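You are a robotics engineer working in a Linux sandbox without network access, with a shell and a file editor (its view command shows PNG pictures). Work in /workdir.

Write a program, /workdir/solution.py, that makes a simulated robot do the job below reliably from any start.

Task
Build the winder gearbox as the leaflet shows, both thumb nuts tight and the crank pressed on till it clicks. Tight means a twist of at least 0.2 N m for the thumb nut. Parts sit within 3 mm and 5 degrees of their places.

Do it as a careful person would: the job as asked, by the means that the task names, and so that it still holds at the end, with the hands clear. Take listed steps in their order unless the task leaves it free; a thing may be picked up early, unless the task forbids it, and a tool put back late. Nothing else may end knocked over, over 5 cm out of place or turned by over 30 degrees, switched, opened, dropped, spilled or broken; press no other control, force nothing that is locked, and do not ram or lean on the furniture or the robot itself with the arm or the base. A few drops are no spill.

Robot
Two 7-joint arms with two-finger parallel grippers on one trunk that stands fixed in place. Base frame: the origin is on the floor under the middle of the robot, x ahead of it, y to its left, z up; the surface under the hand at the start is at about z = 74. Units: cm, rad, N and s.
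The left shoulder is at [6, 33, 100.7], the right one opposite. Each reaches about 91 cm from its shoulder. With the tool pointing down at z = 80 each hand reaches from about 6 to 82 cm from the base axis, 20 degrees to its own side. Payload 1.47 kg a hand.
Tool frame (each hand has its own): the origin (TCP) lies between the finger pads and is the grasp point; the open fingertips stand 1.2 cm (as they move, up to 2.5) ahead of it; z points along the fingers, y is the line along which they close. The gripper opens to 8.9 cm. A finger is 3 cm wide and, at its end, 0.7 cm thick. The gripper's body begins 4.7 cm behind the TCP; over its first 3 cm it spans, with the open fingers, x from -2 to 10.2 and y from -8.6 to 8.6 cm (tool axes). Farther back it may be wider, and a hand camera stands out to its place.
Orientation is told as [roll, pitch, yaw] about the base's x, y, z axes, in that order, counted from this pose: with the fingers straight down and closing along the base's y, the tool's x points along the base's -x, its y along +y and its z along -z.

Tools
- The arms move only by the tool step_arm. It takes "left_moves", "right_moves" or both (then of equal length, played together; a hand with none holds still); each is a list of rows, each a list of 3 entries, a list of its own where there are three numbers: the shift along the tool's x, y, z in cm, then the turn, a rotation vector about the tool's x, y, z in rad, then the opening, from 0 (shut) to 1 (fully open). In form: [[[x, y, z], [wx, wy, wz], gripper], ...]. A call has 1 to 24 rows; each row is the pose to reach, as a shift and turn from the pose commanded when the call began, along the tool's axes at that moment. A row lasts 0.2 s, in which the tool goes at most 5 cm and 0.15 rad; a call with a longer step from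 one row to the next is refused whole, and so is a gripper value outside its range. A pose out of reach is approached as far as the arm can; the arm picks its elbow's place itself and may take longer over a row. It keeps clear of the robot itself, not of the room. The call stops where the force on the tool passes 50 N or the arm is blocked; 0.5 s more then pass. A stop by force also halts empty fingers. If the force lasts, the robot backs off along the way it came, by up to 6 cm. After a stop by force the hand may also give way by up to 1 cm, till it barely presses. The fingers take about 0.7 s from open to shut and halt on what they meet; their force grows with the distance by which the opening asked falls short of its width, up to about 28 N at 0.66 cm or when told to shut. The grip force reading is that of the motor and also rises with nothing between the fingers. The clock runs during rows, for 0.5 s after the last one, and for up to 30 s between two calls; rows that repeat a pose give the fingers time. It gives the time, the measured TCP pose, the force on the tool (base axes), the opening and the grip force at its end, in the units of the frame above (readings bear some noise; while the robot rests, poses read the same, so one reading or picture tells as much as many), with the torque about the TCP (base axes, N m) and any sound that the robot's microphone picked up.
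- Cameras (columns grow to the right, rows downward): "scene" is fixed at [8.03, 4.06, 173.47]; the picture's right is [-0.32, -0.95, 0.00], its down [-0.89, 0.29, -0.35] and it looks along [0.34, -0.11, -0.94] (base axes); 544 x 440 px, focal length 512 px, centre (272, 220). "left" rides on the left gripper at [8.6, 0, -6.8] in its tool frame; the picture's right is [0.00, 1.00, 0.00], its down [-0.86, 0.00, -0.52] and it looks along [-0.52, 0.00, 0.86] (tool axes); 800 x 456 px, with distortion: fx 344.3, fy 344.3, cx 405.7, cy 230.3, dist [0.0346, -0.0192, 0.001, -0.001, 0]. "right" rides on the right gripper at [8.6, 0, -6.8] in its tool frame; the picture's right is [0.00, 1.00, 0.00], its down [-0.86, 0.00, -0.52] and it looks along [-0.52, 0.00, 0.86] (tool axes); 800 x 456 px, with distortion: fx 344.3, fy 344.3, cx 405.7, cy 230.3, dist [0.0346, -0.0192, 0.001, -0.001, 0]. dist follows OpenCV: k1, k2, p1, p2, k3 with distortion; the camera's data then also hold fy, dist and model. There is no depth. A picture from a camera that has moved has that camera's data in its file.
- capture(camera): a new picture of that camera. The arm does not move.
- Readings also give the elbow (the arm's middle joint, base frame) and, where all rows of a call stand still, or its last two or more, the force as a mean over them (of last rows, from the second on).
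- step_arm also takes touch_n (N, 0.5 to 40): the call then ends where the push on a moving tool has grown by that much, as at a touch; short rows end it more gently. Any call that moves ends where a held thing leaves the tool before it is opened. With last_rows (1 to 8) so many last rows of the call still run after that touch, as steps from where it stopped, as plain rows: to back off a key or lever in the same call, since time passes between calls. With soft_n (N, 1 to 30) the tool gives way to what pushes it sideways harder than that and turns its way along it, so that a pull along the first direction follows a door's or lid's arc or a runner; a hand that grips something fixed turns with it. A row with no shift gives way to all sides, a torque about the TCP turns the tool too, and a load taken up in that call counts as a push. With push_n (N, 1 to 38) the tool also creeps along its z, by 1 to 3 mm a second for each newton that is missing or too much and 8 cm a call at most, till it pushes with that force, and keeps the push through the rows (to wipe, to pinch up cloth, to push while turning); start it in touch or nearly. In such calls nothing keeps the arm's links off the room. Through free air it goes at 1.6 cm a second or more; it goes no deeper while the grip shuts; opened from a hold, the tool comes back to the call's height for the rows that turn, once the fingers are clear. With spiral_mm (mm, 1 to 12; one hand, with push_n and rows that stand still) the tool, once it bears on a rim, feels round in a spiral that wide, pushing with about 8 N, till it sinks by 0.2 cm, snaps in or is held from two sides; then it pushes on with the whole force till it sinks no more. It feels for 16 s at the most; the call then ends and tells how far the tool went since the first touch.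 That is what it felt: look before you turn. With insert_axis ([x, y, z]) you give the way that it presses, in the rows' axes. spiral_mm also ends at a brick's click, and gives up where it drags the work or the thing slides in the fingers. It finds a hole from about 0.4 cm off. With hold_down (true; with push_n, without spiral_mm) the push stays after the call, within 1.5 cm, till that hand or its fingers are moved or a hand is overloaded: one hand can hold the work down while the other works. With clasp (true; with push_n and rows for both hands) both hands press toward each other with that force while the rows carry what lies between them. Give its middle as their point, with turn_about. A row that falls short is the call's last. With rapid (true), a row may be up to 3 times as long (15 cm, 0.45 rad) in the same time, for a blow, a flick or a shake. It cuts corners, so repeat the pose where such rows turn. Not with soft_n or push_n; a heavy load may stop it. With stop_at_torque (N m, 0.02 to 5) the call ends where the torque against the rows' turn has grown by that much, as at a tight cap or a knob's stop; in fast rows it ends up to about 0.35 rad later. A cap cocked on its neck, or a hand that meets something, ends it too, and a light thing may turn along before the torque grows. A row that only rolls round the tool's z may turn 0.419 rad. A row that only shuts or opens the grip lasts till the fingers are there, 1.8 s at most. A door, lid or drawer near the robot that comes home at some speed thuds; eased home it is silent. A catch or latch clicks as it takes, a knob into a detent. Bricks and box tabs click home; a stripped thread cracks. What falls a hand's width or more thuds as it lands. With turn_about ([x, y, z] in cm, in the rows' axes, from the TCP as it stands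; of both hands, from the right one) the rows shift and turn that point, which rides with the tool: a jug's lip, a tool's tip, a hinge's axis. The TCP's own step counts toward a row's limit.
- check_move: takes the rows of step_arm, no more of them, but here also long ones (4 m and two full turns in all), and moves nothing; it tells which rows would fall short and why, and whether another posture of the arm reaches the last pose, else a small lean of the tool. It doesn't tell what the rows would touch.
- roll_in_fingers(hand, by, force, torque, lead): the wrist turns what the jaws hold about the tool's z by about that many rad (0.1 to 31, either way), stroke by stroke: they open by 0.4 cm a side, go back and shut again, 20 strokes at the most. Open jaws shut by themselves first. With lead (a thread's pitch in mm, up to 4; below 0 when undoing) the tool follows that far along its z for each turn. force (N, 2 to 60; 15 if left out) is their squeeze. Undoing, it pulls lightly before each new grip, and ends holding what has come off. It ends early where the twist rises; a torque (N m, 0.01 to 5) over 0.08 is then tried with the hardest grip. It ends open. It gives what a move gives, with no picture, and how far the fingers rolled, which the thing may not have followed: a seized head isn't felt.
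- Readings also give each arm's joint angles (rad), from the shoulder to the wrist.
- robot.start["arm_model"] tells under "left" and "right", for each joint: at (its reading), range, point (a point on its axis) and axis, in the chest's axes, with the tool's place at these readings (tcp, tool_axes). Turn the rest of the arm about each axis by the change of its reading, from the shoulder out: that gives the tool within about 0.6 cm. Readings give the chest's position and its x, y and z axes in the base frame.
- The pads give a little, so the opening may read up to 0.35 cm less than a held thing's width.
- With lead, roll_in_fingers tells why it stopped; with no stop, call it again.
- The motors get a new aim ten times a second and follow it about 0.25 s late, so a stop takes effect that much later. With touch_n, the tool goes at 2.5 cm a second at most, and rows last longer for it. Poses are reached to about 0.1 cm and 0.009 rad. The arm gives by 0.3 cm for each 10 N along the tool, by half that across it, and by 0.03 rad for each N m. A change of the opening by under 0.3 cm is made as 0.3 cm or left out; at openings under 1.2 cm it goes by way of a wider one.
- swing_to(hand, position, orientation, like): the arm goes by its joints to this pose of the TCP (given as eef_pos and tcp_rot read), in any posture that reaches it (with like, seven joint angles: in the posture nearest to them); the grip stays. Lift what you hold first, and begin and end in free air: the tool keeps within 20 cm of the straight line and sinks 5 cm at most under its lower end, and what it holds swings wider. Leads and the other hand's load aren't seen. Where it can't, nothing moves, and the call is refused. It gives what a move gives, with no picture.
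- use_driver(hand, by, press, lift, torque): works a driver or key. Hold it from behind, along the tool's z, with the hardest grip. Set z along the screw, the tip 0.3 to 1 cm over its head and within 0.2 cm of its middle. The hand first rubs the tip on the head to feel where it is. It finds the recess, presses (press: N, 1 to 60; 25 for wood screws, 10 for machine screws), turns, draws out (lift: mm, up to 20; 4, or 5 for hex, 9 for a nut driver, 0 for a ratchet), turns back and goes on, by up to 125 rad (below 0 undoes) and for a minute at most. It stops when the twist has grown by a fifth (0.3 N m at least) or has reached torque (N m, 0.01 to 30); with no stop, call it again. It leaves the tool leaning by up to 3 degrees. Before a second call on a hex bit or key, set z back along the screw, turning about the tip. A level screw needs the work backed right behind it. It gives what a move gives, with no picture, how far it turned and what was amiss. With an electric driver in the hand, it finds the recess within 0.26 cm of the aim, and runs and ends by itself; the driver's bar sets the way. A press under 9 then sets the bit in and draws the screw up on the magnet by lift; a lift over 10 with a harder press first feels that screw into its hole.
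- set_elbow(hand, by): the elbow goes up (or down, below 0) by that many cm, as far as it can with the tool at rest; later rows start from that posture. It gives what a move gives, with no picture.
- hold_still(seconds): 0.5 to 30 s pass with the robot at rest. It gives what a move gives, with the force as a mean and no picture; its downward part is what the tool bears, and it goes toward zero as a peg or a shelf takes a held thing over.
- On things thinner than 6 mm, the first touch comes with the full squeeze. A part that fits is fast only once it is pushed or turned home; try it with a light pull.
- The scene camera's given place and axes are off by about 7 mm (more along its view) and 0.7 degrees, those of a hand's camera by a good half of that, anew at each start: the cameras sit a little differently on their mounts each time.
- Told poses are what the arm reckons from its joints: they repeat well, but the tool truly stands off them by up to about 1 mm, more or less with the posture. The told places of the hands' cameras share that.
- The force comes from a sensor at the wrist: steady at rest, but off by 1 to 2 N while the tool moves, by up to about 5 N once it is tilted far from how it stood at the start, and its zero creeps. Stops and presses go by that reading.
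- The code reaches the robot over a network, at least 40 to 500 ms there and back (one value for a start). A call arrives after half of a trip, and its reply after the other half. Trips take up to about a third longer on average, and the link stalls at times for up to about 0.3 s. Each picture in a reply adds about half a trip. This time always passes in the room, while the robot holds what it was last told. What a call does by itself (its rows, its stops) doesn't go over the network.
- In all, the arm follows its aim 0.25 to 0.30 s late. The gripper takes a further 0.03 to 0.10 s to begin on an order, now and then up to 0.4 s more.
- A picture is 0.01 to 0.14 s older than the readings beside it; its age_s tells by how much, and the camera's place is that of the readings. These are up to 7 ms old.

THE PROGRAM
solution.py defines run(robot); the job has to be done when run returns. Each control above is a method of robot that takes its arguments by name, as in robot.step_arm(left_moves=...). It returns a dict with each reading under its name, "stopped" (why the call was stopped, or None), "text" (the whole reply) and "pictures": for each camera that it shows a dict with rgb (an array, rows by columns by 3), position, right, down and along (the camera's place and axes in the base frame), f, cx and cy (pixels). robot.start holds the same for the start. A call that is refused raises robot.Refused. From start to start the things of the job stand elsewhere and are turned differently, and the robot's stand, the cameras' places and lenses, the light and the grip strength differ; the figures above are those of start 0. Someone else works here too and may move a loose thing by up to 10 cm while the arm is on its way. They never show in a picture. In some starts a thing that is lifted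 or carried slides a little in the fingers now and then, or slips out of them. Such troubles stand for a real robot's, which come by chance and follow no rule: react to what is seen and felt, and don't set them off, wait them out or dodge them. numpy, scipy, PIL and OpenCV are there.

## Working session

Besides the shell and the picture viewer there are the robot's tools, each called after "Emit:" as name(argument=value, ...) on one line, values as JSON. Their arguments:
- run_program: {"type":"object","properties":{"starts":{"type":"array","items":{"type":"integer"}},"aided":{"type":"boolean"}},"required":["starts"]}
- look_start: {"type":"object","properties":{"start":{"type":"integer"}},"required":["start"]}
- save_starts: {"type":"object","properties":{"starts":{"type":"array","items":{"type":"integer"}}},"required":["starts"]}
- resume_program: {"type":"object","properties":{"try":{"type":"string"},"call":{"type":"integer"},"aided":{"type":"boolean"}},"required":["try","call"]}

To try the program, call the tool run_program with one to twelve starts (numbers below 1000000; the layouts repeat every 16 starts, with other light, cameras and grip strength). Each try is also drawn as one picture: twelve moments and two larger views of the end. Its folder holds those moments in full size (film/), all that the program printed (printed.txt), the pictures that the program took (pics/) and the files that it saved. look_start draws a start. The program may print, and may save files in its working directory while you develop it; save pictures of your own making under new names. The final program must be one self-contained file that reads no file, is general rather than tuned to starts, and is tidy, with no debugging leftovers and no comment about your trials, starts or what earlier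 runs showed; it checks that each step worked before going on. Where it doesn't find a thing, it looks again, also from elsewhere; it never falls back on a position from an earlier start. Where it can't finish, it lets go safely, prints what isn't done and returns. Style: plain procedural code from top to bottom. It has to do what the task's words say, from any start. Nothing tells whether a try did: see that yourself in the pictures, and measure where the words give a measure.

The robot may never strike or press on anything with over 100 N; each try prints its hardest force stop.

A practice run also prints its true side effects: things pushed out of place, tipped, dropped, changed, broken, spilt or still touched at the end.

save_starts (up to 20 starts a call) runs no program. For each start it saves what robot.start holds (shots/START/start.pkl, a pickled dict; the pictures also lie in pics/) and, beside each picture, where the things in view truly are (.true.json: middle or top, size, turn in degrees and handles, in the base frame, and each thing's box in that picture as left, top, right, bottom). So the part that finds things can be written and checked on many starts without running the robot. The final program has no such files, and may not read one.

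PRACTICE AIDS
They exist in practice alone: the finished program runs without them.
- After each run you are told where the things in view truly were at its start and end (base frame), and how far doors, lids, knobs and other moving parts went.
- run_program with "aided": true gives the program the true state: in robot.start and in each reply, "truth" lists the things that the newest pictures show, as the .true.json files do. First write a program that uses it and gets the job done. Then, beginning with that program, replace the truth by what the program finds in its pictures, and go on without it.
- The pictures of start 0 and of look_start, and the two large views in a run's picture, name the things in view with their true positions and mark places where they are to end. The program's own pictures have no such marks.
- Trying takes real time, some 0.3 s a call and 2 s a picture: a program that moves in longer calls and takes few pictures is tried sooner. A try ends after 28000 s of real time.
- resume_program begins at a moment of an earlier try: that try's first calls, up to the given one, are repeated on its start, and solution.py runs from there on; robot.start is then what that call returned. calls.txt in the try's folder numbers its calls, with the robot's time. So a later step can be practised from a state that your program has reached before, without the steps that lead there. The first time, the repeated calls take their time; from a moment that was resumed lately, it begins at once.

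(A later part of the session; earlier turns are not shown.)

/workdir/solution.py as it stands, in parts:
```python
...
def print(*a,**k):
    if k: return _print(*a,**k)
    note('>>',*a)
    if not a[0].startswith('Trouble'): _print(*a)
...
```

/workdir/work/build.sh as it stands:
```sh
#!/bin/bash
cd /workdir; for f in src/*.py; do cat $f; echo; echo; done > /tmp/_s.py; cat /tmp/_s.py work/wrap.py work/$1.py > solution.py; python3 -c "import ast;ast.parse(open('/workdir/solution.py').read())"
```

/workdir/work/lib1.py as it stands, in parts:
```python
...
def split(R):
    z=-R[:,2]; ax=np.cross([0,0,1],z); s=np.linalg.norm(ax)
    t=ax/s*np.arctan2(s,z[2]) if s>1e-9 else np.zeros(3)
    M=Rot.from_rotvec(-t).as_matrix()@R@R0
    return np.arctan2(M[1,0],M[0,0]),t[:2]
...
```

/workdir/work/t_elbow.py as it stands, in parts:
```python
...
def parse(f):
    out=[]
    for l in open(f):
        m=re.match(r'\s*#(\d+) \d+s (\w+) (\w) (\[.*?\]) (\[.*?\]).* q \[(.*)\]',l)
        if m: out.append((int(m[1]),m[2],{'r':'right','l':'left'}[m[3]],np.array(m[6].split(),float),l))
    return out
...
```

```bash
cd /workdir; cat src/70_fitting.py
```

```text
# ---------------------------------------------------------------------------------------------
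# Fitting the parts
# ---------------------------------------------------------------------------------------------

SHAFTS = (SEAT_PITCH, 0.0, -SEAT_PITCH)
SHAFT_TOPS = (7.45, 7.45, 9.3)
# The leaflet's steps: the part, its place (along the base and up), and the height at which it first meets others.
STEPS = ([("bearing", x, 1.5, BLOCK_TOP) for x in SHAFTS] + [(gear, x, 1.4, 2.6) for gear, x in zip(GEARS, SHAFTS)]
         + [("spacer", side * STUD_PITCH, BLOCK_TOP, STUD_TOP) for side in (1, -1)] + [("plate", 0.0, 6.0, STUD_TOP)]
         + [("bearing", x, 6.4, top) for x, top in zip(SHAFTS, SHAFT_TOPS)]
         + [("thumb nut", side * STUD_PITCH, 6.9, STUD_TOP) for side in (1, -1)] + [("crank", -SEAT_PITCH, 8.0, 9.3)])
NUT_TORQUE, NUT_LEAD = 0.3, 1.25


def move_base(change):
    state["base"] = change @ state["base"]
    for hand in HANDS:
        state["base by"][hand] = change @ state["base by"][hand]
    for part in state["parts"]:
        if part["placed"]:
            part["pose"] = change @ part["pose"]


def base_in_view(hand, view, guess):
    """Fits the base from a guess at its pose and notes where it stands. Tells whether it was found."""
    old = state["base by"][hand]
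    blockers = [(guess @ inverse(old) @ p["pose"], BULK[p["kind"]]) for p in state["parts"] if p["placed"]]
    if hand in state["held"]:
        blockers.append((view["tool"] @ state["held"][hand]["pose"], BULK[state["held"][hand]["part"]["kind"]]))
    T, share, count = fit_pose([view], "base", guess, (0.2, 0.2, 0, 0, 0, 0.01), (10, 5, 2, 2), blockers=blockers)
    if share > 0.55 and count > 40:
        move_base(T @ inverse(old))
    return share > 0.55 and count > 40


def find_base(hand):
    """Looks for the base from elsewhere; it stands loose and may have slid."""
    for distance in (18, 24):
        for view in look_around(hand, apply(state["base"], [0, DOT_SIDE, BLOCK_TOP]), 2, distance, 6.0):
            if any(base_in_view(hand, view, guess) for guess in [state["base by"][hand]] + base_guesses(view)):
                return
    raise Trouble("the base is not to be seen")


def bring_beside(hand, place):
    """Carries the held part to where the camera sees both it and the base. Returns the tool's rough pose at the place."""
    kind = state["held"][hand]["part"]["kind"]
    goals, postures = fitting_poses(hand, kind, place)
    if len(goals) == 0:
        state["held"][hand]["sequel"] = "put down"
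        raise Trouble(f"the {hand} hand does not reach the place of the {kind}")
    cameras = (inverse(state["base"]) @ goals @ [8.6, 0, 0, 1])[:, 0]
    k = np.argmin(np.abs(cameras) + 0.1 * np.abs(postures - joints(hand)).max(1))
    above = shifted(goal_for(hand, state["base by"][hand] @ frame(place), goals[k]), UP * (ABOVE_ALL - place[2]))
    beside = shifted(above, -state["base"][:3, 1] * (10.5 if kind == "plate" else 7.0))
    travel(hand, beside, follow(hand, follow(hand, postures[k], above)[0], beside)[0][0])
    return goals[k]


def bring_over(hand, place, entry):
    """Carries the held part to just above the height at which it enters, lined up by a picture.
    Returns the tool's pose with the part in its place."""
    for looked_around in (False, True):
        rough = bring_beside(hand, place)
        view = look(hand)
        see_held(hand, view)
        if base_in_view(hand, view, state["base by"][hand]) or looked_around:
            break
        find_base(hand)
    goal = goal_for(hand, state["base by"][hand] @ frame(place), rough)
    glide(hand, shifted(goal, UP * (ABOVE_ALL - place[2])))
    lower(hand, goal[2, 3] + entry - place[2] + 0.35, 0.45)
    return goal


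def held_axis(hand):
    return apply(state["aim"][hand], state["held"][hand]["pose"][:3, 3] if hand in state["held"] else np.zeros(3))


def wiggle(hand, radius, twist, force):
    """Presses down lightly while the hand goes twice round a small circle and twists to and fro."""
    start, axis = state["aim"][hand], held_axis(hand)
    sizes = np.minimum(np.minimum(np.arange(1, 25) / 4, np.arange(23, -1, -1) / 2), 1)
    play(hand, [shifted(turned(start, turn(UP * twist * size * np.sin(0.4 * k)), axis), radius * size * level(0.62 * k))
                for k, size in enumerate(sizes)], push_n=force)


def work_in(hand, z, slack, twist):
    """Lowers the held part till the TCP is within slack of height z, and works it in where it meets a rim."""
    for radius, force in ((0.14, 3), (0.24, 3), (0.34, 4), (0.15, 6), (None, 7)):
        if lower(hand, z, force=force) < slack:
            return
        if radius:
            wiggle(hand, radius, twist, force + 0.5)
            if tool(hand)[2, 3] - z < slack:
                return
    raise Trouble(f"the {state['held'][hand]['part']['kind']} does not go in")


def hop_in(hand, z, slack):
    """Lowers the held part at its aim and then at places round it, lifting it in between, till the TCP gets within
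    slack of height z. A shaft that stands loose would follow a part that slides on it."""
    aim = state["aim"][hand]
    for by in [0 * UP] + [radius * level(2 * np.pi * k / count) for radius, count in ((0.16, 6), (0.32, 10)) for k in range(count)]:
        if by.any():
            rise(hand, 0.2)
            glide(hand, shifted(aim, by + UP * (state["aim"][hand] - aim)[2, 3]))
        if lower(hand, z, force=2.5) < slack:
            return
    raise Trouble(f"the {state['held'][hand]['part']['kind']} does not go in")


def leave_in_place(hand, place):
    part = let_go(hand, state["base"] @ frame(place))
    part["placed"] = True
    return part


def touch_top(hand, x, top, width):
    """Sets the fingertips, so far apart, on a fitted part. Returns the TCP's height for the part in its place."""
    rise(hand, max(0.0, TABLE_Z + top + 1.2 + fingertip(width) - state["aim"][hand][2, 3]))
    if width != state["asked"][hand]:
        set_fingers(hand, width)
    axes = tool_axes(yaw_and_lean(state["aim"][hand][:3, :3])[0])
    goal = frame(apply(state["base by"][hand], (x, 0, top + fingertip(width))), axes)
    glide(hand, frame(np.append(goal[:2, 3], state["aim"][hand][2, 3]), axes))
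    lower(hand, goal[2, 3] + 0.7, 0.45)
    lower(hand, goal[2, 3] - 0.45, force=3)
    return goal[2, 3]


def feel_top(hand, x, top, width, force=0):
    """Feels a fitted part, pressing it home if it stands high. Returns how much higher it is than it should be."""
    z = touch_top(hand, x, top, width)
    for radius in (0.15, 0.3, 0.45):
        if force and tool(hand)[2, 3] - z > 0.12:
            wiggle(hand, radius, 0, force)
    return tool(hand)[2, 3] - z


def confirm(part, off):
    """A part that is not at its height counts as loose again."""
    if not -0.3 < off < 0.2:
        part.update(placed=False, pose=shifted(part["pose"], UP * max(off, 0)))
        raise Trouble(f"the {part['kind']} is {off:.1f} cm off its height")


def press_bearing(hand, part, place):
    part.update(placed=True, pose=state["base"] @ frame(place))
    confirm(part, feel_top(hand, place[0], place[2] + 0.8, 1.45, 5))


def seat_bearing(hand, goal, place):
    hop_in(hand, goal[2, 3] + 0.3, 0.35)
    press_bearing(hand, leave_in_place(hand, place), place)


def seat_gear(hand, goal, place):
    work_in(hand, goal[2, 3] - 0.3, 0.68, 0.15)
    part = leave_in_place(hand, place)
    confirm(part, feel_top(hand, place[0], place[2] + height_of(part["kind"]), 0))


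def seat_spacer(hand, goal, place):
    work_in(hand, goal[2, 3] - 0.3, 0.55, 0)
    leave_in_place(hand, place)


def seat_plate(hand, goal, place):
    work_in(hand, goal[2, 3] - 0.3, 0.5, 0.012)
    part = leave_in_place(hand, place)
    confirm(part, feel_top(hand, 0.0, place[2] + 0.9, 2.6, 5))


def roll(hand, by):
    """Turns the nut between the fingers, stroke by stroke. Tells whether the twist reached the torque."""
    call("roll_in_fingers", hand, state["aim"][hand], hand=hand, by=by, force=15, torque=NUT_TORQUE, lead=NUT_LEAD * np.sign(by))
    state["aim"][hand], state["asked"][hand] = tool(hand), opening(hand)
    return "rose to the torque" in state["now"]["text"]


def screw_on(hand, goal, place):
    """Starts the held nut on its stud, runs it down and tightens it."""
    if lower(hand, goal[2, 3], 0.06, 2.5) < 0.2:
        held, over = state["held"][hand], frame((0, 0, 1.2), turn([np.pi, 0, 0]))
        held.update(pose=held["pose"] @ over, lays=[over[:3, :3]], sequel="put down")
        raise Trouble("the thumb nut does not take the thread this way up")
    wiggle(hand, 0.1, 0, 3)
    start, axis = state["aim"][hand], held_axis(hand)
    play(hand, [turned(start, turn(-UP * 0.108 * k), axis) for k in range(1, 25)], push_n=4)
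    part = leave_in_place(hand, place)
    width, off = TOP_GRIPS["thumb nut"][0], tool(hand)[2, 3] - goal[2, 3]
    for _ in range(3):
        grip = state["base by"][hand] @ frame(place + UP * (off + 0.2)) @ top_grip("thumb nut", 0)
        glide(hand, frame(np.append(grip[:2, 3], state["aim"][hand][2, 3]), state["aim"][hand][:3, :3]))
        lower(hand, grip[2, 3], 0.3)
        tight = roll(hand, 31) or roll(hand, 31)
        off = feel_top(hand, place[0], place[2] + 1.2, 1.2)
        if tight and abs(off) < 0.2:
            return
        if not -0.3 < off < 0.7:
            break
        rise(hand, 0.5)
        set_fingers(hand, width + PLAY)
    confirm(part, off if abs(off) > 0.3 else 0.3)


def clicked():
    return "snap" in state["heard"] or "click" in state["heard"]


def press_crank(hand, part, place):
    """Presses the crank's hub with the shut fingertips till it clicks."""
    part.update(placed=True, pose=state["base"] @ frame(place))
    z = touch_top(hand, place[0], place[2] + 1.98, 0)
    for force in (30, 38):
        if not clicked() and abs(tool(hand)[2, 3] - z) < 0.6:
            rest(hand, 14, push_n=force)
            rest(hand, 10, push_n=1.5)
    if not clicked():
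        confirm(part, max(tool(hand)[2, 3] - z, 0.3))


def seat_crank(hand, goal, place):
    state["heard"] = ""
    work_in(hand, goal[2, 3] - 0.1, 0.55, 0)
    press_crank(hand, leave_in_place(hand, place), place)


FITTINGS = {"bearing": seat_bearing, "spacer": seat_spacer, "plate": seat_plate, "thumb nut": screw_on, "crank": seat_crank}
PRESSINGS = {"bearing": press_bearing, "crank": press_crank}


# ---------------------------------------------------------------------------------------------
# The job
# ---------------------------------------------------------------------------------------------

def draw_back():
    """Takes each hand that is low up and out of whatever it is in."""
    for hand in HANDS:
        for _ in range(2):
            try:
                if hand not in state["held"] and tool(hand)[2, 3] < TABLE_Z + ABOVE_ALL and tool(hand)[2, 2] > -0.98:
                    glide(hand, backed(state["aim"][hand], 6), 1.0)
                lowest = apply(state["aim"][hand], np.vstack([gripper_points(opening(hand)), load_of(hand)]))[:, 2].min()
                if lowest < TABLE_Z + ABOVE_ALL - 0.3:
                    rise(hand, TABLE_Z + ABOVE_ALL - lowest)
                break
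            except Trouble as trouble:
                print(f"While drawing back: {trouble}.")


def attempt(action, times):
    """Runs an action till it works; after the last failure its trouble is passed on."""
    for left in reversed(range(times)):
        try:
            return action()
        except Trouble as trouble:
            print(f"Trouble: {trouble}.")
            if left == 0:
                raise
        finally:
            draw_back()


def install(kind, x, z, entry):
    place = np.array([x, 0.0, z])
    fitters = [hand for hand in HANDS if len(fitting_poses(hand, kind, place)[0])]
    if not fitters:
        raise Trouble(f"no hand reaches the place of the {kind}")
    if kind in PRESSINGS and not state["held"]:
        search(kind)
        for part in loose_parts(kind):
            if part["presses"] < 2 and np.linalg.norm(apply(inverse(state["base"]), part["pose"][:3, 3]) - place) < 0.6:
                hand = fitters[part["presses"] % len(fitters)]
                goals, postures = fitting_poses(hand, kind, place)
                part["presses"] += 1
                park(OTHER[hand])
                travel(hand, backed(goals[0], ABOVE_ALL - z), postures[0])
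                return PRESSINGS[kind](hand, part, place)
    hand = fetch(kind, fitters)
    FITTINGS.get(kind, seat_gear)(hand, bring_over(hand, place, entry), place)


def withdraw(hand):
    if hand in state["held"]:
        put_down(hand, [])
    park(hand)


def run(robot):
    begin(robot)
    left = list(STEPS)
    try:
        attempt(survey, 3)
        while left:
            attempt(lambda: install(*left[0]), 12)
            left.pop(0)
    except Trouble:
        print("Not fitted: " + ", ".join(step[0] for step in left) + ".")
    else:
        print("The gearbox is built: both thumb nuts are tight and the crank has clicked.")
    for hand in HANDS:
        try:
            attempt(lambda: withdraw(hand), 3)
        except Trouble:
            print(f"The {hand} hand could not be cleared.")
```

```bash
cd /workdir; ls runs/037_start71 | head -30; grep -E "^>>|^==|^--" runs/037_start71/log.txt | head -120; cat runs/037_start71/printed.txt | tail -5
```

```text
calls.txt
ck_0.pkl
ck_1.pkl
ck_10.pkl
ck_11.pkl
ck_12.pkl
ck_13.pkl
ck_14.pkl
ck_2.pkl
ck_3.pkl
ck_4.pkl
ck_5.pkl
ck_6.pkl
ck_7.pkl
ck_8.pkl
ck_9.pkl
ck_end.pkl
film
film.png
log.txt
pics
printed.txt
solution.py
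v001.pkl
v002.pkl
v003.pkl
v004.pkl
v005.pkl
v006.pkl
v007.pkl
>> The gearbox is built: both thumb nuts are tight and the crank has clicked.
The gearbox is built: both thumb nuts are tight and the crank has clicked.
```

```bash
cd /workdir; cat work/wrap.py work/e9.py work/e11.py work/rs.sh; head -c 1500 runs/037_start71/log.txt
```

```text
# ---- development wrapper: logs, pictures, checkpoints ----
import pickle, time as _time, traceback
np.set_printoptions(precision=3, suppress=True, linewidth=220)
LOG = open('log.txt', 'w'); CALLS = [0]; VIEWS = [0]
def note(*a):
    print(*a, file=LOG, flush=True)
class Spy:
    def __init__(s, robot): s.r = robot; s.Refused = robot.Refused; s.start = robot.start
    def __getattr__(s, name):
        def f(**kw):
            CALLS[0] += 1
            try: r = getattr(s.r, name)(**kw)
            except s.r.Refused as e:
                CALLS[0] -= 1; note('  %s REFUSED %s' % (name, e), {k: np.round(v, 3) if k != 'hand' else v for k, v in kw.items()} if name == 'swing_to' else ''); raise
            if name == 'capture':
                s.pic = r['pictures'][kw['camera']]; return r
            h = kw.get('hand') or ('left' if 'left_moves' in kw else 'right')
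            g = {k: v for k, v in kw.items() if k not in ('left_moves', 'right_moves', 'hand', 'position', 'orientation', 'like')}
            extra = ' | '.join(l for l in r['text'].split('\n') if l.strip() and not l.startswith(('left', 'right', 'chest', 'time', 'stopped')))
            if name == 'check_move': note('  check', r['text']); return r
            note('  #%d %.0fs %s %s' % (CALLS[0], r['time'], name[:4], h[0]), r[h + '_eef_pos'], r[h + '_tcp_rot'], 'F', r[h + '_wrist_force'], 'Mz', r[h + '_moment'][2], 'w', r[h + '_grip_width'], g or '', (r['stopped'] or '').split('; the commanded')[0], extra[:260], 'q', np.array(r[h + '_joint angles']))
            return r
        return f
_look = look
def look(hand):
    v = _look(hand); VIEWS[0] += 1; v['id'] = VIEWS[0]
    p = dict(state['robot'].pic); p['rgb'] = cv2.imencode('.png', p['rgb'])[1]
    pickle.dump((hand, p, state['correction'][hand], state['balance'][hand], v['tool'], v['width']), open('v%03d.pkl' % VIEWS[0], 'wb'))
    note('  view', VIEWS[0], hand)
    return v
def rel(T): return (T[:3, 3], T[:3, 2], round(float(heading(T[:3, 0])), 3))
def spy_on(name, before=None, after=None):
    f = globals()[name]
    def g(*a, **k):
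        b = before(*a, **k) if before else None
        r = f(*a, **k)
        if after: after(b, r, *a, **k)
        return r
    globals()[name] = g
spy_on('fit_in_view', None, lambda b, r, view, kind, T, *a, **k: note('     fit', kind, round(r[1], 2), *rel(inverse(view['tool']) @ r[0])))
spy_on('see_held', lambda h, v: note('   held was', *rel(state['held'][h]['pose']), 'tool-aim', (v['tool'] - state['aim'][h])[:3, 3]), lambda b, r, h, v: note('   held now', *rel(state['held'][h]['pose'])))
spy_on('move_base', lambda c: note('   base moves', (c @ state['base'] - state['base'])[:2, 3], round(rotvec_of(c[:3, :3])[2], 4)))
spy_on('pick_up', lambda p, g: note('PICK', p['kind'], *rel(p['pose']), g['hand'], g['sequel'], g['point'], round(g['cost'], 1), np.round(yaw_and_lean(g['tool'][:3, :3])[0], 2), yaw_and_lean(g['tool'][:3, :3])[1]))
spy_on('check_place', None, lambda b, r, p, v: note('   at', *rel(p['pose'])))
spy_on('bring_over', lambda h, p, e: note('FIT', state['held'][h]['part']['kind'], p, h), lambda b, r, *a: note('   goal', r[:3, 3]))
spy_on('feel_top', None, lambda b, r, *a, **k: note('   TOP off', round(r, 3)))
spy_on('put_down', lambda *a: note('PUT DOWN')); spy_on('hand_over', lambda *a: note('HAND OVER'))
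spy_on('candidates', None, lambda b, r, v, k, c, s: note('   candidates', k, [x.get('id') for x in v], [(round(float(a), 2), *middle_of(k, T).round(1).tolist(), round(float(T[2, 2]), 2)) for a, T in r[:max(3, c + 1)]]))
spy_on('search', lambda k: lost_parts() and note('SEARCH', [p['kind'] for p in lost_parts()]))
def checkpoint(name):
    pickle.dump(({k: v for k, v in state.items() if k not in ('robot', 'now')}, CALLS[0], VIEWS[0]), open('ck_%s.pkl' % name, 'wb'))
    note('CHECKPOINT', name, 'call', CALLS[0])
def restore(robot, path):
    s, CALLS[0], VIEWS[0] = pickle.load(open(path, 'rb')); state.update(s); state.update(robot=robot, now=robot.start); state.setdefault('denied', []); [(p.setdefault('tried', []), p.setdefault('presses', 0)) for p in state['parts']]
def tell_parts():
    for p in state['parts']:
        T = p['pose']
        note('   ', p['kind'], None if T is None else (apply(T, (body_of(p['kind']).min(0) + body_of(p['kind']).max(0)) / 2), round(np.degrees(np.arccos(min(1, T[2, 2]))))))
RESUME=None; LAST=15
_run, _install, _begin, _survey, ALL = run, install, begin, survey, list(STEPS)
SEEN=set()
def install(*step):
    k=ALL.index(step)
    if k not in SEEN: SEEN.add(k); checkpoint(str(k))
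    return _install(*step)
def survey():
    if not RESUME: _survey(); tell_parts()
def begin(robot):
    if RESUME: restore(robot,'/workdir/runs/%s/ck_%d.pkl'%RESUME); state.setdefault('heard','')
    else: _begin(robot)
_print=print
def print(*a,**k):
    if k: return _print(*a,**k)
    note('>>',*a)
    if not a[0].startswith('Trouble'): _print(*a)
def run(robot):
    STEPS[:]=ALL[RESUME[1] if RESUME else 0:LAST]
    try: _run(Spy(robot)); checkpoint('end'); note('CPU',_time.process_time())
    except Exception: note(traceback.format_exc()); _print('CRASH')
RESUME=None; LAST=15
_run, _install, _begin, _survey, ALL = run, install, begin, survey, list(STEPS)
SEEN=set()
def install(*step):
    k=ALL.index(step)
    if k not in SEEN: SEEN.add(k); checkpoint(str(k))
    return _install(*step)
def survey():
    if not RESUME: _survey(); tell_parts()
def begin(robot):
    if RESUME: restore(robot,'/workdir/runs/%s/ck_%d.pkl'%RESUME); state.setdefault('heard','')
    else: _begin(robot)
_print=print
def print(*a,**k):
    if k: return _print(*a,**k)
    note('>>',*a)
    if not a[0].startswith('Trouble'): _print(*a)
def run(robot):
    STEPS[:]=ALL[RESUME[1] if RESUME else 0:LAST]
    try: _run(Spy(robot)); checkpoint('end'); note('CPU',_time.process_time())
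    except Exception: note(traceback.format_exc()); _print('CRASH')
# development only: lets parts go on the way, to practise finding them again
DROPPED={}; RNG=[]
def chance():
    if not RNG: RNG.append(np.random.default_rng(int(np.abs(state['robot'].start['pictures']['scene']['rgb'].astype(int)).sum())%100000+SALT))
    return RNG[0]
SALT=0; P_DROP=0.75; P_LATE=0.12
def plan_drop():
    k=max(SEEN) if SEEN else -1
    if k not in DROPPED: u=chance().uniform(); DROPPED[k]='late' if u<P_LATE else 'swing' if u<P_DROP else None
    return k
def let_slip(hand,poses):
    note('DEV DROP',state['held'][hand]['part']['kind'],tool(hand)[:3,3])
    state['asked'][hand]=opening(hand)+1.0; play(hand,poses); set_fingers(hand,0)
    raise Trouble('dev drop did not let go')
_swing,_glide=swing,glide
def swing(hand,goal,posture,halvings=3):
    if len(state['held'])==1 and hand in state['held'] and DROPPED[plan_drop()]=='swing':
        DROPPED[plan_drop()]=None; q=joints(hand); qs=q+np.linspace(chance().uniform(0.05,0.9),1,200)[:,None]*(posture-q); Ts=forward(hand,qs)[2]
        _swing(hand,Ts[0],qs[0]); rows=[Ts[0]]
        for T in Ts:
            if len(rows)<3 and (np.linalg.norm((T-rows[-1])[:3,3])>3 or np.linalg.norm(rotvec_of(T[:3,:3].T@rows[-1][:3,:3]))>0.12): rows.append(T)
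        let_slip(hand,rows[1:] or rows)
    return _swing(hand,goal,posture,halvings)
def glide(hand,goal,pace=3.0,**g):
    if hand in state['held'] and len(state['held'])==1 and DROPPED[plan_drop()]=='late' and np.linalg.norm((goal-state['aim'][hand])[:2,3])>5:
        DROPPED[plan_drop()]=None; a=state['aim'][hand]; f=chance().uniform(0.1,0.8); _glide(hand,shifted(a,f*(goal-a)[:3,3]))
        let_slip(hand,[shifted(a,min(1,f+0.3)*(goal-a)[:3,3])])
    return _glide(hand,goal,pace,**g)
#!/bin/bash
# rs.sh script run step last : build for a resume and tell the call number
cd /workdir; sed -i "1s/.*/RESUME=('$2',$3); LAST=$4/" work/$1.py; [ "$2" = none ] && sed -i "1s/.*/RESUME=None; LAST=$4/" work/$1.py; work/build.sh $1; [ "$2" = none ] || grep "CHECKPOINT $3 " runs/$2/log.txt
  #1 3s swin l [40.29, 25.16, 105.79] [-0.009, -0.007, 2.361] F [-0.1, -0.3, -0.3] Mz 0.0 w 8.88    q [ 0.169 -0.433  0.049  2.197  0.01   1.377 -0.567]
  #2 6s swin l [32.96, 40.02, 103.98] [0.003, -0.004, -1.569] F [0.3, -0.2, -0.2] Mz 0.0 w 8.88    q [-0.271 -0.7    0.009  2.431  0.01   1.407  1.307]
  #3 10s swin r [45.59, -31.92, 106.2] [0.052, 0.004, -2.367] F [0.1, 0.1, -0.1] Mz 0.0 w 8.88    q [ 0.148 -0.316 -0.086  2.098 -0.066  1.321 -0.693]
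  #4 13s swin r [48.01, -32.96, 104.01] [0.003, 0.003, 1.571] F [0.1, -0.1, 0.5] Mz -0.01 w 8.88    q [-0.44  -0.215  0.4    2.039  0.082  1.304  1.501]
  view 1 right
  #6 17s swin r [42.05, -20.61, 104.16] [0.014, -0.011, -2.405] F [0.3, -0.3, 0.1] Mz -0.01 w 8.88    q [ 0.002 -0.346  0.29   2.157  0.082  1.319 -0.483]
  #7 20s swin r [32.98, -11.97, 103.97] [-0.002, -0.002, -0.103] F [0.3, -0.5, 0.1] Mz -0.01 w 8.88    q [ 0.422 -0.476  0.194  2.274  0.089  1.337 -2.464]
  view 2 right
  #9 23s swin r [34.98, -15.01, 104.03] [-0.002, 0.002, -1.573] F [-0.3, -0.2, -0.1] Mz -0.01 w 8.88    q [ 0.279 -0.483  0.22   2.276  0.108  1.342 -1.119]
  view 3 right
  #11 26s swin r [57.99, -14.98, 103.98] [0.0, 0.004, -1.571] F [-0.2, -0.5, -0.4] Mz -0.01 w 8.88    q [ 0.623  0.262 -0.344  1.52   0.091  1.375 -1.299]
  view 4 right
  #13 32s swin r [33.05, -33.03, 104.05] [0.0, -0.002, 1.572] F [0.0, -0.6, 0.1] Mz -0.01 w 8.88    q [-0.22  -0.738  0.154  2.443  0.105  1.431  1.449]
  #14 33s swin l [42.01, 41.97, 104.01] [0.0, -0.004, -
```

```bash
cd /workdir; grep -vE "^  #|^  view|     fit|   held|base moves" runs/037_start71/log.txt | cut -c1-220 | head -150
```

```text
   candidates plate [5, 6, 7, 8, 9, 10, 11, 12, 1, 2, 3, 4, 13, 14, 15, 16] [(0.84, 56.5, 18.5, 74.4, 1.0)]
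   candidates double gear [5, 6, 7, 8, 9, 10, 11, 12, 1, 2, 3, 4, 13, 14, 15, 16] [(0.79, 53.6, -8.3, 76.7, 1.0)]
   candidates crank gear [5, 6, 7, 8, 9, 10, 11, 12, 1, 2, 3, 4, 13, 14, 15, 16] [(0.79, 76.3, 17.0, 77.9, 1.0), (0.32, 78.3, 17.3, 76.5, -0.35), (0.29, 76.2, 18.4, 76.9, -0.38)]
   candidates crank [5, 6, 7, 8, 9, 10, 11, 12, 1, 2, 3, 4, 13, 14, 15, 16] [(0.89, 52.1, 4.2, 75.0, -0.02), (0.28, 76.3, 22.4, 75.2, 0.97), (0.25, 78.5, 20.2, 76.1, 0.96)]
   candidates spool pinion [5, 6, 7, 8, 9, 10, 11, 12, 1, 2, 3, 4, 13, 14, 15, 16] [(0.95, 78.8, -5.6, 76.8, 1.0), (0.47, 79.7, -4.7, 75.9, 0.28), (0.26, 71.7, -45.1, 76.5, 1.0)]
   candidates bearing [5, 6, 7, 8, 9, 10, 11, 12, 1, 2, 3, 4, 13, 14, 15, 16] [(0.94, 79.4, -11.3, 74.8, 1.0), (0.86, 60.4, -3.9, 74.8, 1.0), (0.83, 63.9, -29.1, 74.8, 1.0), (0.77, 70.5, -28.8, 74.8, 1.0), (0.64, 65.7, -
   candidates thumb nut [5, 6, 7, 8, 9, 10, 11, 12, 1, 2, 3, 4, 13, 14, 15, 16] [(0.95, 72.1, -34.0, 75.2, 1.0), (0.92, 72.0, -47.2, 75.2, 1.0), (0.47, 79.2, -5.7, 75.2, 1.0)]
   candidates spacer [5, 6, 7, 8, 9, 10, 11, 12, 1, 2, 3, 4, 13, 14, 15, 16] [(0.95, 57.0, -27.7, 76.8, 1.0), (0.54, 84.2, 8.2, 74.8, -0.0), (0.52, 70.7, 4.1, 74.8, -0.0)]
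   candidates spacer [5, 6, 7, 8, 9, 10, 11, 12, 1, 2, 3, 4, 13, 14, 15, 16] [(0.58, 64.8, -18.9, 75.0, -0.06), (0.54, 84.2, 8.2, 74.8, -0.0), (0.52, 70.7, 4.1, 74.8, -0.0)]
   candidates spacer [17, 18, 19] [(0.58, 64.8, -18.4, 75.3, 0.08), (0.58, 70.4, 3.6, 74.8, -0.0), (0.55, 67.2, 11.2, 74.8, 0.0)]
   candidates spacer [20, 21, 22] [(0.61, 57.5, -27.0, 74.8, 0.0), (0.57, 63.7, -20.2, 76.5, -0.09), (0.48, 68.7, -8.2, 76.7, -0.04)]
   candidates spacer [23, 24, 25] [(0.71, 58.4, -28.9, 74.8, -0.0), (0.58, 65.3, -10.1, 74.8, -0.15), (0.58, 84.1, 26.7, 74.8, -0.0)]
    plate (array([56.327, 18.331, 74.45 ]), 0)
    double gear (array([53.522, -8.257, 77.024]), 0)
    crank gear (array([76.236, 17.032, 78.382]), 0)
    crank (array([53.317,  4.223, 75.002]), 91)
    spool pinion (array([78.762, -5.538, 77.13 ]), 0)
    bearing (array([ 79.369, -11.332,  74.4  ]), 0)
    bearing (array([60.352, -3.903, 74.4  ]), 0)
    bearing (array([ 63.886, -29.145,  74.4  ]), 0)
    bearing (array([ 70.508, -28.762,  74.4  ]), 0)
    bearing (array([ 65.667, -45.75 ,  74.4  ]), 0)
    bearing (array([ 88.907, -37.553,  74.4  ]), 0)
    thumb nut (array([ 72.066, -34.029,  74.6  ]), 0)
    thumb nut (array([ 72.029, -47.161,  74.6  ]), 0)
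    spacer (array([ 56.957, -27.66 ,  76.042]), 0)
    spacer (array([ 57.88 , -28.448,  74.8  ]), 90)
CHECKPOINT 0 call 57
PICK bearing [60.352 -3.903 74.   ] [-0.  0.  1.] -0.0 right fit (0, 0, 0.24) 3.4 2.88 [-0. -0.  0.]
   at [60.412 -3.844 74.   ] [-0.  0.  1.] -0.0
   at [60.409 -3.85  74.   ] [0. 0. 1.] -0.0
FIT bearing [3.63 0.   1.5 ] right
   goal [ 68.476 -15.613  78.254]
   TOP off 0.074
CHECKPOINT 1 call 78
PICK bearing [ 70.508 -28.762  74.   ] [0. 0. 1.] 0.0 right fit (0, 0, 0.24) 2.8 -1.57 [-0.  0.  0.]
   at [ 70.564 -28.829  74.   ] [0. 0. 1.] -0.0
   at [ 70.553 -28.819  74.   ] [0. 0. 1.] -0.0
FIT bearing [0.  0.  1.5] right
   goal [ 68.48  -11.849  78.259]
   TOP off 0.044
CHECKPOINT 2 call 99
SEARCH ['spacer']
   candidates spacer [32, 33, 34] [(0.56, 64.8, -18.4, 75.3, -0.01), (0.54, 64.8, -20.7, 75.3, -0.02), (0.53, 43.1, -30.9, 74.8, 0.0)]
   candidates spacer [32, 33, 34, 35, 36, 37] [(0.5, 75.2, 13.5, 75.8, 0.54), (0.49, 64.9, -21.4, 74.8, 0.0), (0.49, 55.4, 6.4, 74.8, 0.0)]
   candidates spacer [32, 33, 34, 35, 36, 37, 38, 39, 40] [(0.55, 64.5, -18.9, 76.2, 0.01), (0.5, 75.2, 13.5, 75.8, 0.54), (0.49, 55.4, 6.4, 74.8, 0.0)]
SEARCH ['spacer']
PICK bearing [ 63.886 -29.145  74.   ] [-0.  0.  1.] -0.0 right fit (0, 0, 0.24) 2.7 -1.57 [-0. -0.  0.]
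   at [ 63.923 -29.108  74.   ] [-0.  0.  1.] 0.0
   at [ 63.893 -29.115  74.   ] [0. 0. 1.] 0.0
FIT bearing [-3.63  0.    1.5 ] right
   goal [68.439 -8.354 78.279]
   TOP off 0.074
CHECKPOINT 3 call 145
SEARCH ['spacer']
PICK spool pinion [78.762 -5.538 74.105] [-0. -0.  1.] 0.0 right put down (0, 0, 3.2) 17.2 1.05 [ 0.26 -0.15  0.  ]
   at [78.76  -5.477 74.063] [-0. -0.  1.] -0.0
   at [78.797 -5.46  74.004] [-0. -0.  1.] -0.0
PUT DOWN
SEARCH ['spacer']
PICK spool pinion [47. -3. 74.] [0. 0. 1.] 1.571 right fit (0, 0, 3.2) 2.4 2.36 [0. 0. 0.]
   at [47.01  -3.022 73.942] [ 0. -0.  1.] 1.571
   at [47.016 -3.02  73.906] [ 0. -0.  1.] 1.571
FIT spool pinion [3.63 0.   1.4 ] right
   goal [ 68.481 -15.555  81.   ]
   TOP off -0.001
CHECKPOINT 4 call 185
SEARCH ['spacer']
PICK double gear [53.522 -8.257 73.999] [0. 0. 1.] 0.0 right fit (0, 0, 4.7) 2.5 -1.31 [-0.  0.  0.]
   at [53.654 -8.256 73.943] [0. 0. 1.] 0.0
   at [53.647 -8.262 74.012] [-0.  0.  1.] 0.0
FIT double gear [0.  0.  1.4] right
   goal [ 68.468 -11.756  82.575]
   TOP off 0.009
CHECKPOINT 5 call 207
SEARCH ['spacer']
PICK crank gear [76.236 17.032 74.432] [-0.  0.  1.] 0.0 left put down (0, 0, 4.9) 16.3 -2.36 [ 0.106 -0.106  0.   ]
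   at [76.139 16.93  74.368] [-0.  0.  1.] -0.0
   at [76.169 16.875 74.44 ] [-0.  0.  1.] -0.0
PUT DOWN
SEARCH ['spacer']
PICK crank gear [47. -3. 74.] [0. 0. 1.] 0.0 right fit (0, 0, 4.9) 2.5 2.36 [0. 0. 0.]
   at [46.954 -2.803 73.984] [ 0. -0.  1.] 0.0
   at [46.979 -2.825 74.028] [ 0. -0.  1.] 0.0
FIT crank gear [-3.63  0.    1.4 ] right
   goal [68.435 -8.332 82.822]
   TOP off -0.081
CHECKPOINT 6 call 251
SEARCH ['spacer']
   candidates spacer [59, 60, 61] [(0.51, 64.4, -18.9, 76.3, 0.01), (0.44, 65.7, -18.4, 75.6, -0.14), (0.38, 43.2, -32.4, 74.8, -0.0)]
   candidates spacer [59, 60, 61, 62, 63, 64] [(0.47, 64.9, -21.5, 74.8, 0.0), (0.43, 57.0, -28.2, 74.8, -0.0), (0.38, 65.0, -18.6, 75.8, -0.1)]
   candidates spacer [59, 60, 61, 62, 63, 64, 65, 66, 67] [(0.55, 53.4, 7.4, 74.8, 0.0), (0.51, 64.8, -18.7, 74.8, 0.0), (0.49, 68.7, 15.5, 74.8, -0.0)]
PICK spacer [ 56.957 -27.66   74.042] [0. 0. 1.] -0.0 right fit (0, 0, 2.0) 2.3 -1.57 [-0.  0.  0.]
   at [ 56.972 -27.624  74.006] [0. 0. 1.] -0.0
   at [ 56.978 -27.643  73.991] [0. 0. 1.] 0.0
FIT spacer [8.26 0.   2.  ] right
   goal [ 68.465 -20.118  80.504]
CHECKPOINT 7 call 289
SEARCH ['spacer']
   candidates spacer [71, 72, 73] [(0.67, 93.1, -30.5, 74.8, 0.0), (0.56, 78.4, 6.8, 74.8, -0.0), (0.56, 64.6, -18.9, 76.2, -0.06)]
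   candidates spacer [71, 72, 73, 74, 75, 76] [(0.56, 78.4, 6.8, 74.8, -0.0), (0.53, 93.1, -30.4, 74.8, -0.0), (0.52, 93.1, -30.4, 74.8, -0.0)]
   candidates spacer [71, 72, 73, 74, 75, 76, 77, 78, 79] [(0.57, 64.9, -18.8, 74.8, -0.0), (0.55, 92.8, -30.6, 75.0, 0.11), (0.5, 93.2, -30.5, 74.8, 0.0)]
   candidates spacer [80, 81, 82, 83, 84, 85, 86, 87] [(0.86, 68.8, 13.2, 77.0, 1.0), (0.6, 64.6, -19.5, 75.4, 0.16), (0.57, 69.9, 5.8, 74.8, 0.0)]
PICK spacer [68.76  13.184 74.288] [-0. -0.  1.] -0.0 left put down (0, 0, 2.0) 19.0 1.31 [ 0. -0.  0.]
   at [68.667 13.076 74.269] [-0.  0.  1.] -0.0
   at [68.669 13.024 74.433] [-0.  0.  1.] -0.0
PUT DOWN
PICK spacer [47. -3. 74.] [0. 0. 1.] -0.524 right fit (0, 0, 2.0) 2.6 2.09 [0. 0. 0.]
   at [47.033 -2.882 73.993] [-0. -0.  1.] -0.524
   at [46.984 -2.847 73.878] [-0. -0.  1.] -0.524
FIT spacer [-8.26  0.    2.  ] right
   goal [68.415 -3.584 80.52 ]
CHECKPOINT 8 call 368
PICK plate [56.327 18.331 74.   ] [-0. -0.  1.] -2.25 left put down (7, 0, 0.15) 14.6 -2.25 [ 0. -0.  0.]
   at [56.248 18.309 74.   ] [0. 0. 1.] -2.25
   at [56.284 18.258 74.   ] [0. 0. 1.] -2.251
PUT DOWN
PICK plate [ 53. -18.  74.] [0. 0. 1.] 3.142 right fit (0, 0, 0.15) 3.1 3.14 [0. 0. 0.]
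   at [ 52.981 -17.98   74.   ] [-0.  0.  1.] 3.136
   at [ 52.991 -17.976  74.   ] [-0. -0.  1.] 3.136
FIT plate [0. 0. 6.] right
   goal [ 68.495 -11.973  82.589]
   TOP off 0.062
CHECKPOINT 9 call 410
PICK bearing [ 65.667 -45.75   74.   ] [-0.  0.  1.] 0.0 right fit (0, 0, 0.24) 2.9 -2.09 [-0. -0.  0.]
   at [ 65.657 -45.956  74.   ] [-0.  0.  1.] 0.0
   at [ 65.661 -45.979  74.   ] [-0.  0.  1.] -0.0
FIT bearing [3.63 0.   6.4 ] right
   goal [ 68.484 -15.539  83.149]
   TOP off 0.034
CHECKPOINT 10 call 431
PICK bearing [ 79.369 -11.332  74.   ] [-0.  0.  1.] 0.0 right put down (0, 0, 0.24) 17.3 -2.36 [ 0.212 -0.212  0.   ]
   at [ 79.41  -11.307  74.   ] [-0.  0.  1.] -0.0
   at [ 79.416 -11.293  74.   ] [-0.  0.  1.] -0.0
PUT DOWN
PICK bearing [47. -3. 74.] [0. 0. 1.] 1.047 right fit (0, 0, 0.24) 2.4 -1.05 [0. 0. 0.]
   at [47.002 -3.004 74.   ] [ 0. -0.  1.] 1.047
   at [47.003 -3.008 74.   ] [ 0. -0.  1.] 1.047
FIT bearing [0.  0.  6.4] right
   goal [ 68.486 -11.887  83.174]
   TOP off 0.044
CHECKPOINT 11 call 471
PICK bearing [ 88.907 -37.553  74.   ] [-0.  0.  1.] 0.0 right put down (0, 0, 0.24) 18.9 -2.88 [ 0.155 -0.58   0.   ]
   at [ 89.229 -37.573  74.   ] [0. 0. 1.] 0.0
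   at [ 89.169 -37.732  74.   ] [0. 0. 1.] 0.0
PUT DOWN
PICK bearing [47. -3. 74.] [0. 0. 1.] 1.571 right fit (0, 0, 0.24) 2.4 -1.05 [0. 0. 0.]
   at [47.005 -2.98  74.   ] [ 0. -0.  1.] 1.571
   at [47.001 -2.975 74.   ] [-0. -0.  1.] 1.571
FIT bearing [-3.63  0.    6.4 ] right
```

```bash
cd /workdir; cp -r src work/src_037; cat > work/final.sh <<'EOF'
#!/bin/bash
cd /workdir; python - <<'PY'
import glob
parts=[open(f).read().strip('\n') for f in sorted(glob.glob('src/*.py'))]
open('solution.py','w').write('\n\n\n'.join(parts)+'\n')
PY
python -c "import ast;ast.parse(open('solution.py').read())"; wc solution.py
EOF
chmod +x work/final.sh; work/final.sh; python - <<'EOF'
import ast,collections,builtins
src=open('/workdir/solution.py').read(); t=ast.parse(src)
loads=collections.Counter(n.id for n in ast.walk(t) if isinstance(n,ast.Name) and isinstance(n.ctx,ast.Load))
top=set()
for n in t.body:
    if isinstance(n,(ast.FunctionDef,ast.ClassDef)): names=[n.name]
    elif isinstance(n,ast.Assign): names=[x.id for tg in n.targets for x in ast.walk(tg) if isinstance(x,ast.Name)]
    elif isinstance(n,(ast.Import,ast.ImportFrom)): names=[(a.asname or a.name) for a in n.names]
    else: names=[]
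    for x in names:
        if x in top: print('dup',x)
        top.add(x)
        if not loads[x]: print('unused',x)
for f in [n for n in t.body if isinstance(n,ast.FunctionDef)]:
    st={n.id for n in ast.walk(f) if isinstance(n,ast.Name) and isinstance(n.ctx,ast.Store)}
    ar={a.arg for n in ast.walk(f) if isinstance(n,ast.arguments) for a in n.args+n.posonlyargs+n.kwonlyargs+[x for x in (n.vararg,n.kwarg) if x]}
    ar|={n.name for n in ast.walk(f) if isinstance(n,(ast.FunctionDef,ast.ExceptHandler)) and n is not f and n.name}
    ld={n.id for n in ast.walk(f) if isinstance(n,ast.Name) and isinstance(n.ctx,ast.Load)}
    for x in (st|ar)-ld-{'_'}: print('unused local',f.name,x)
    for x in ld-st-ar-top-set(dir(builtins)): print('undefined',f.name,x)
    for x in (st|ar)&top: print('shadows',f.name,x)
print(max(len(l) for l in src.split('\n')), sum(len(l)>130 for l in src.split('\n')))
EOF
```

```text
 2025 12757 99696 solution.py
unused cKDTree
unused run
shadows make_view tool
shadows refine rest
shadows stray_guesses meetings
shadows plan_route rise
shadows top_grip rise
unused local tight_grips kind
shadows put_down rest
139 9
```

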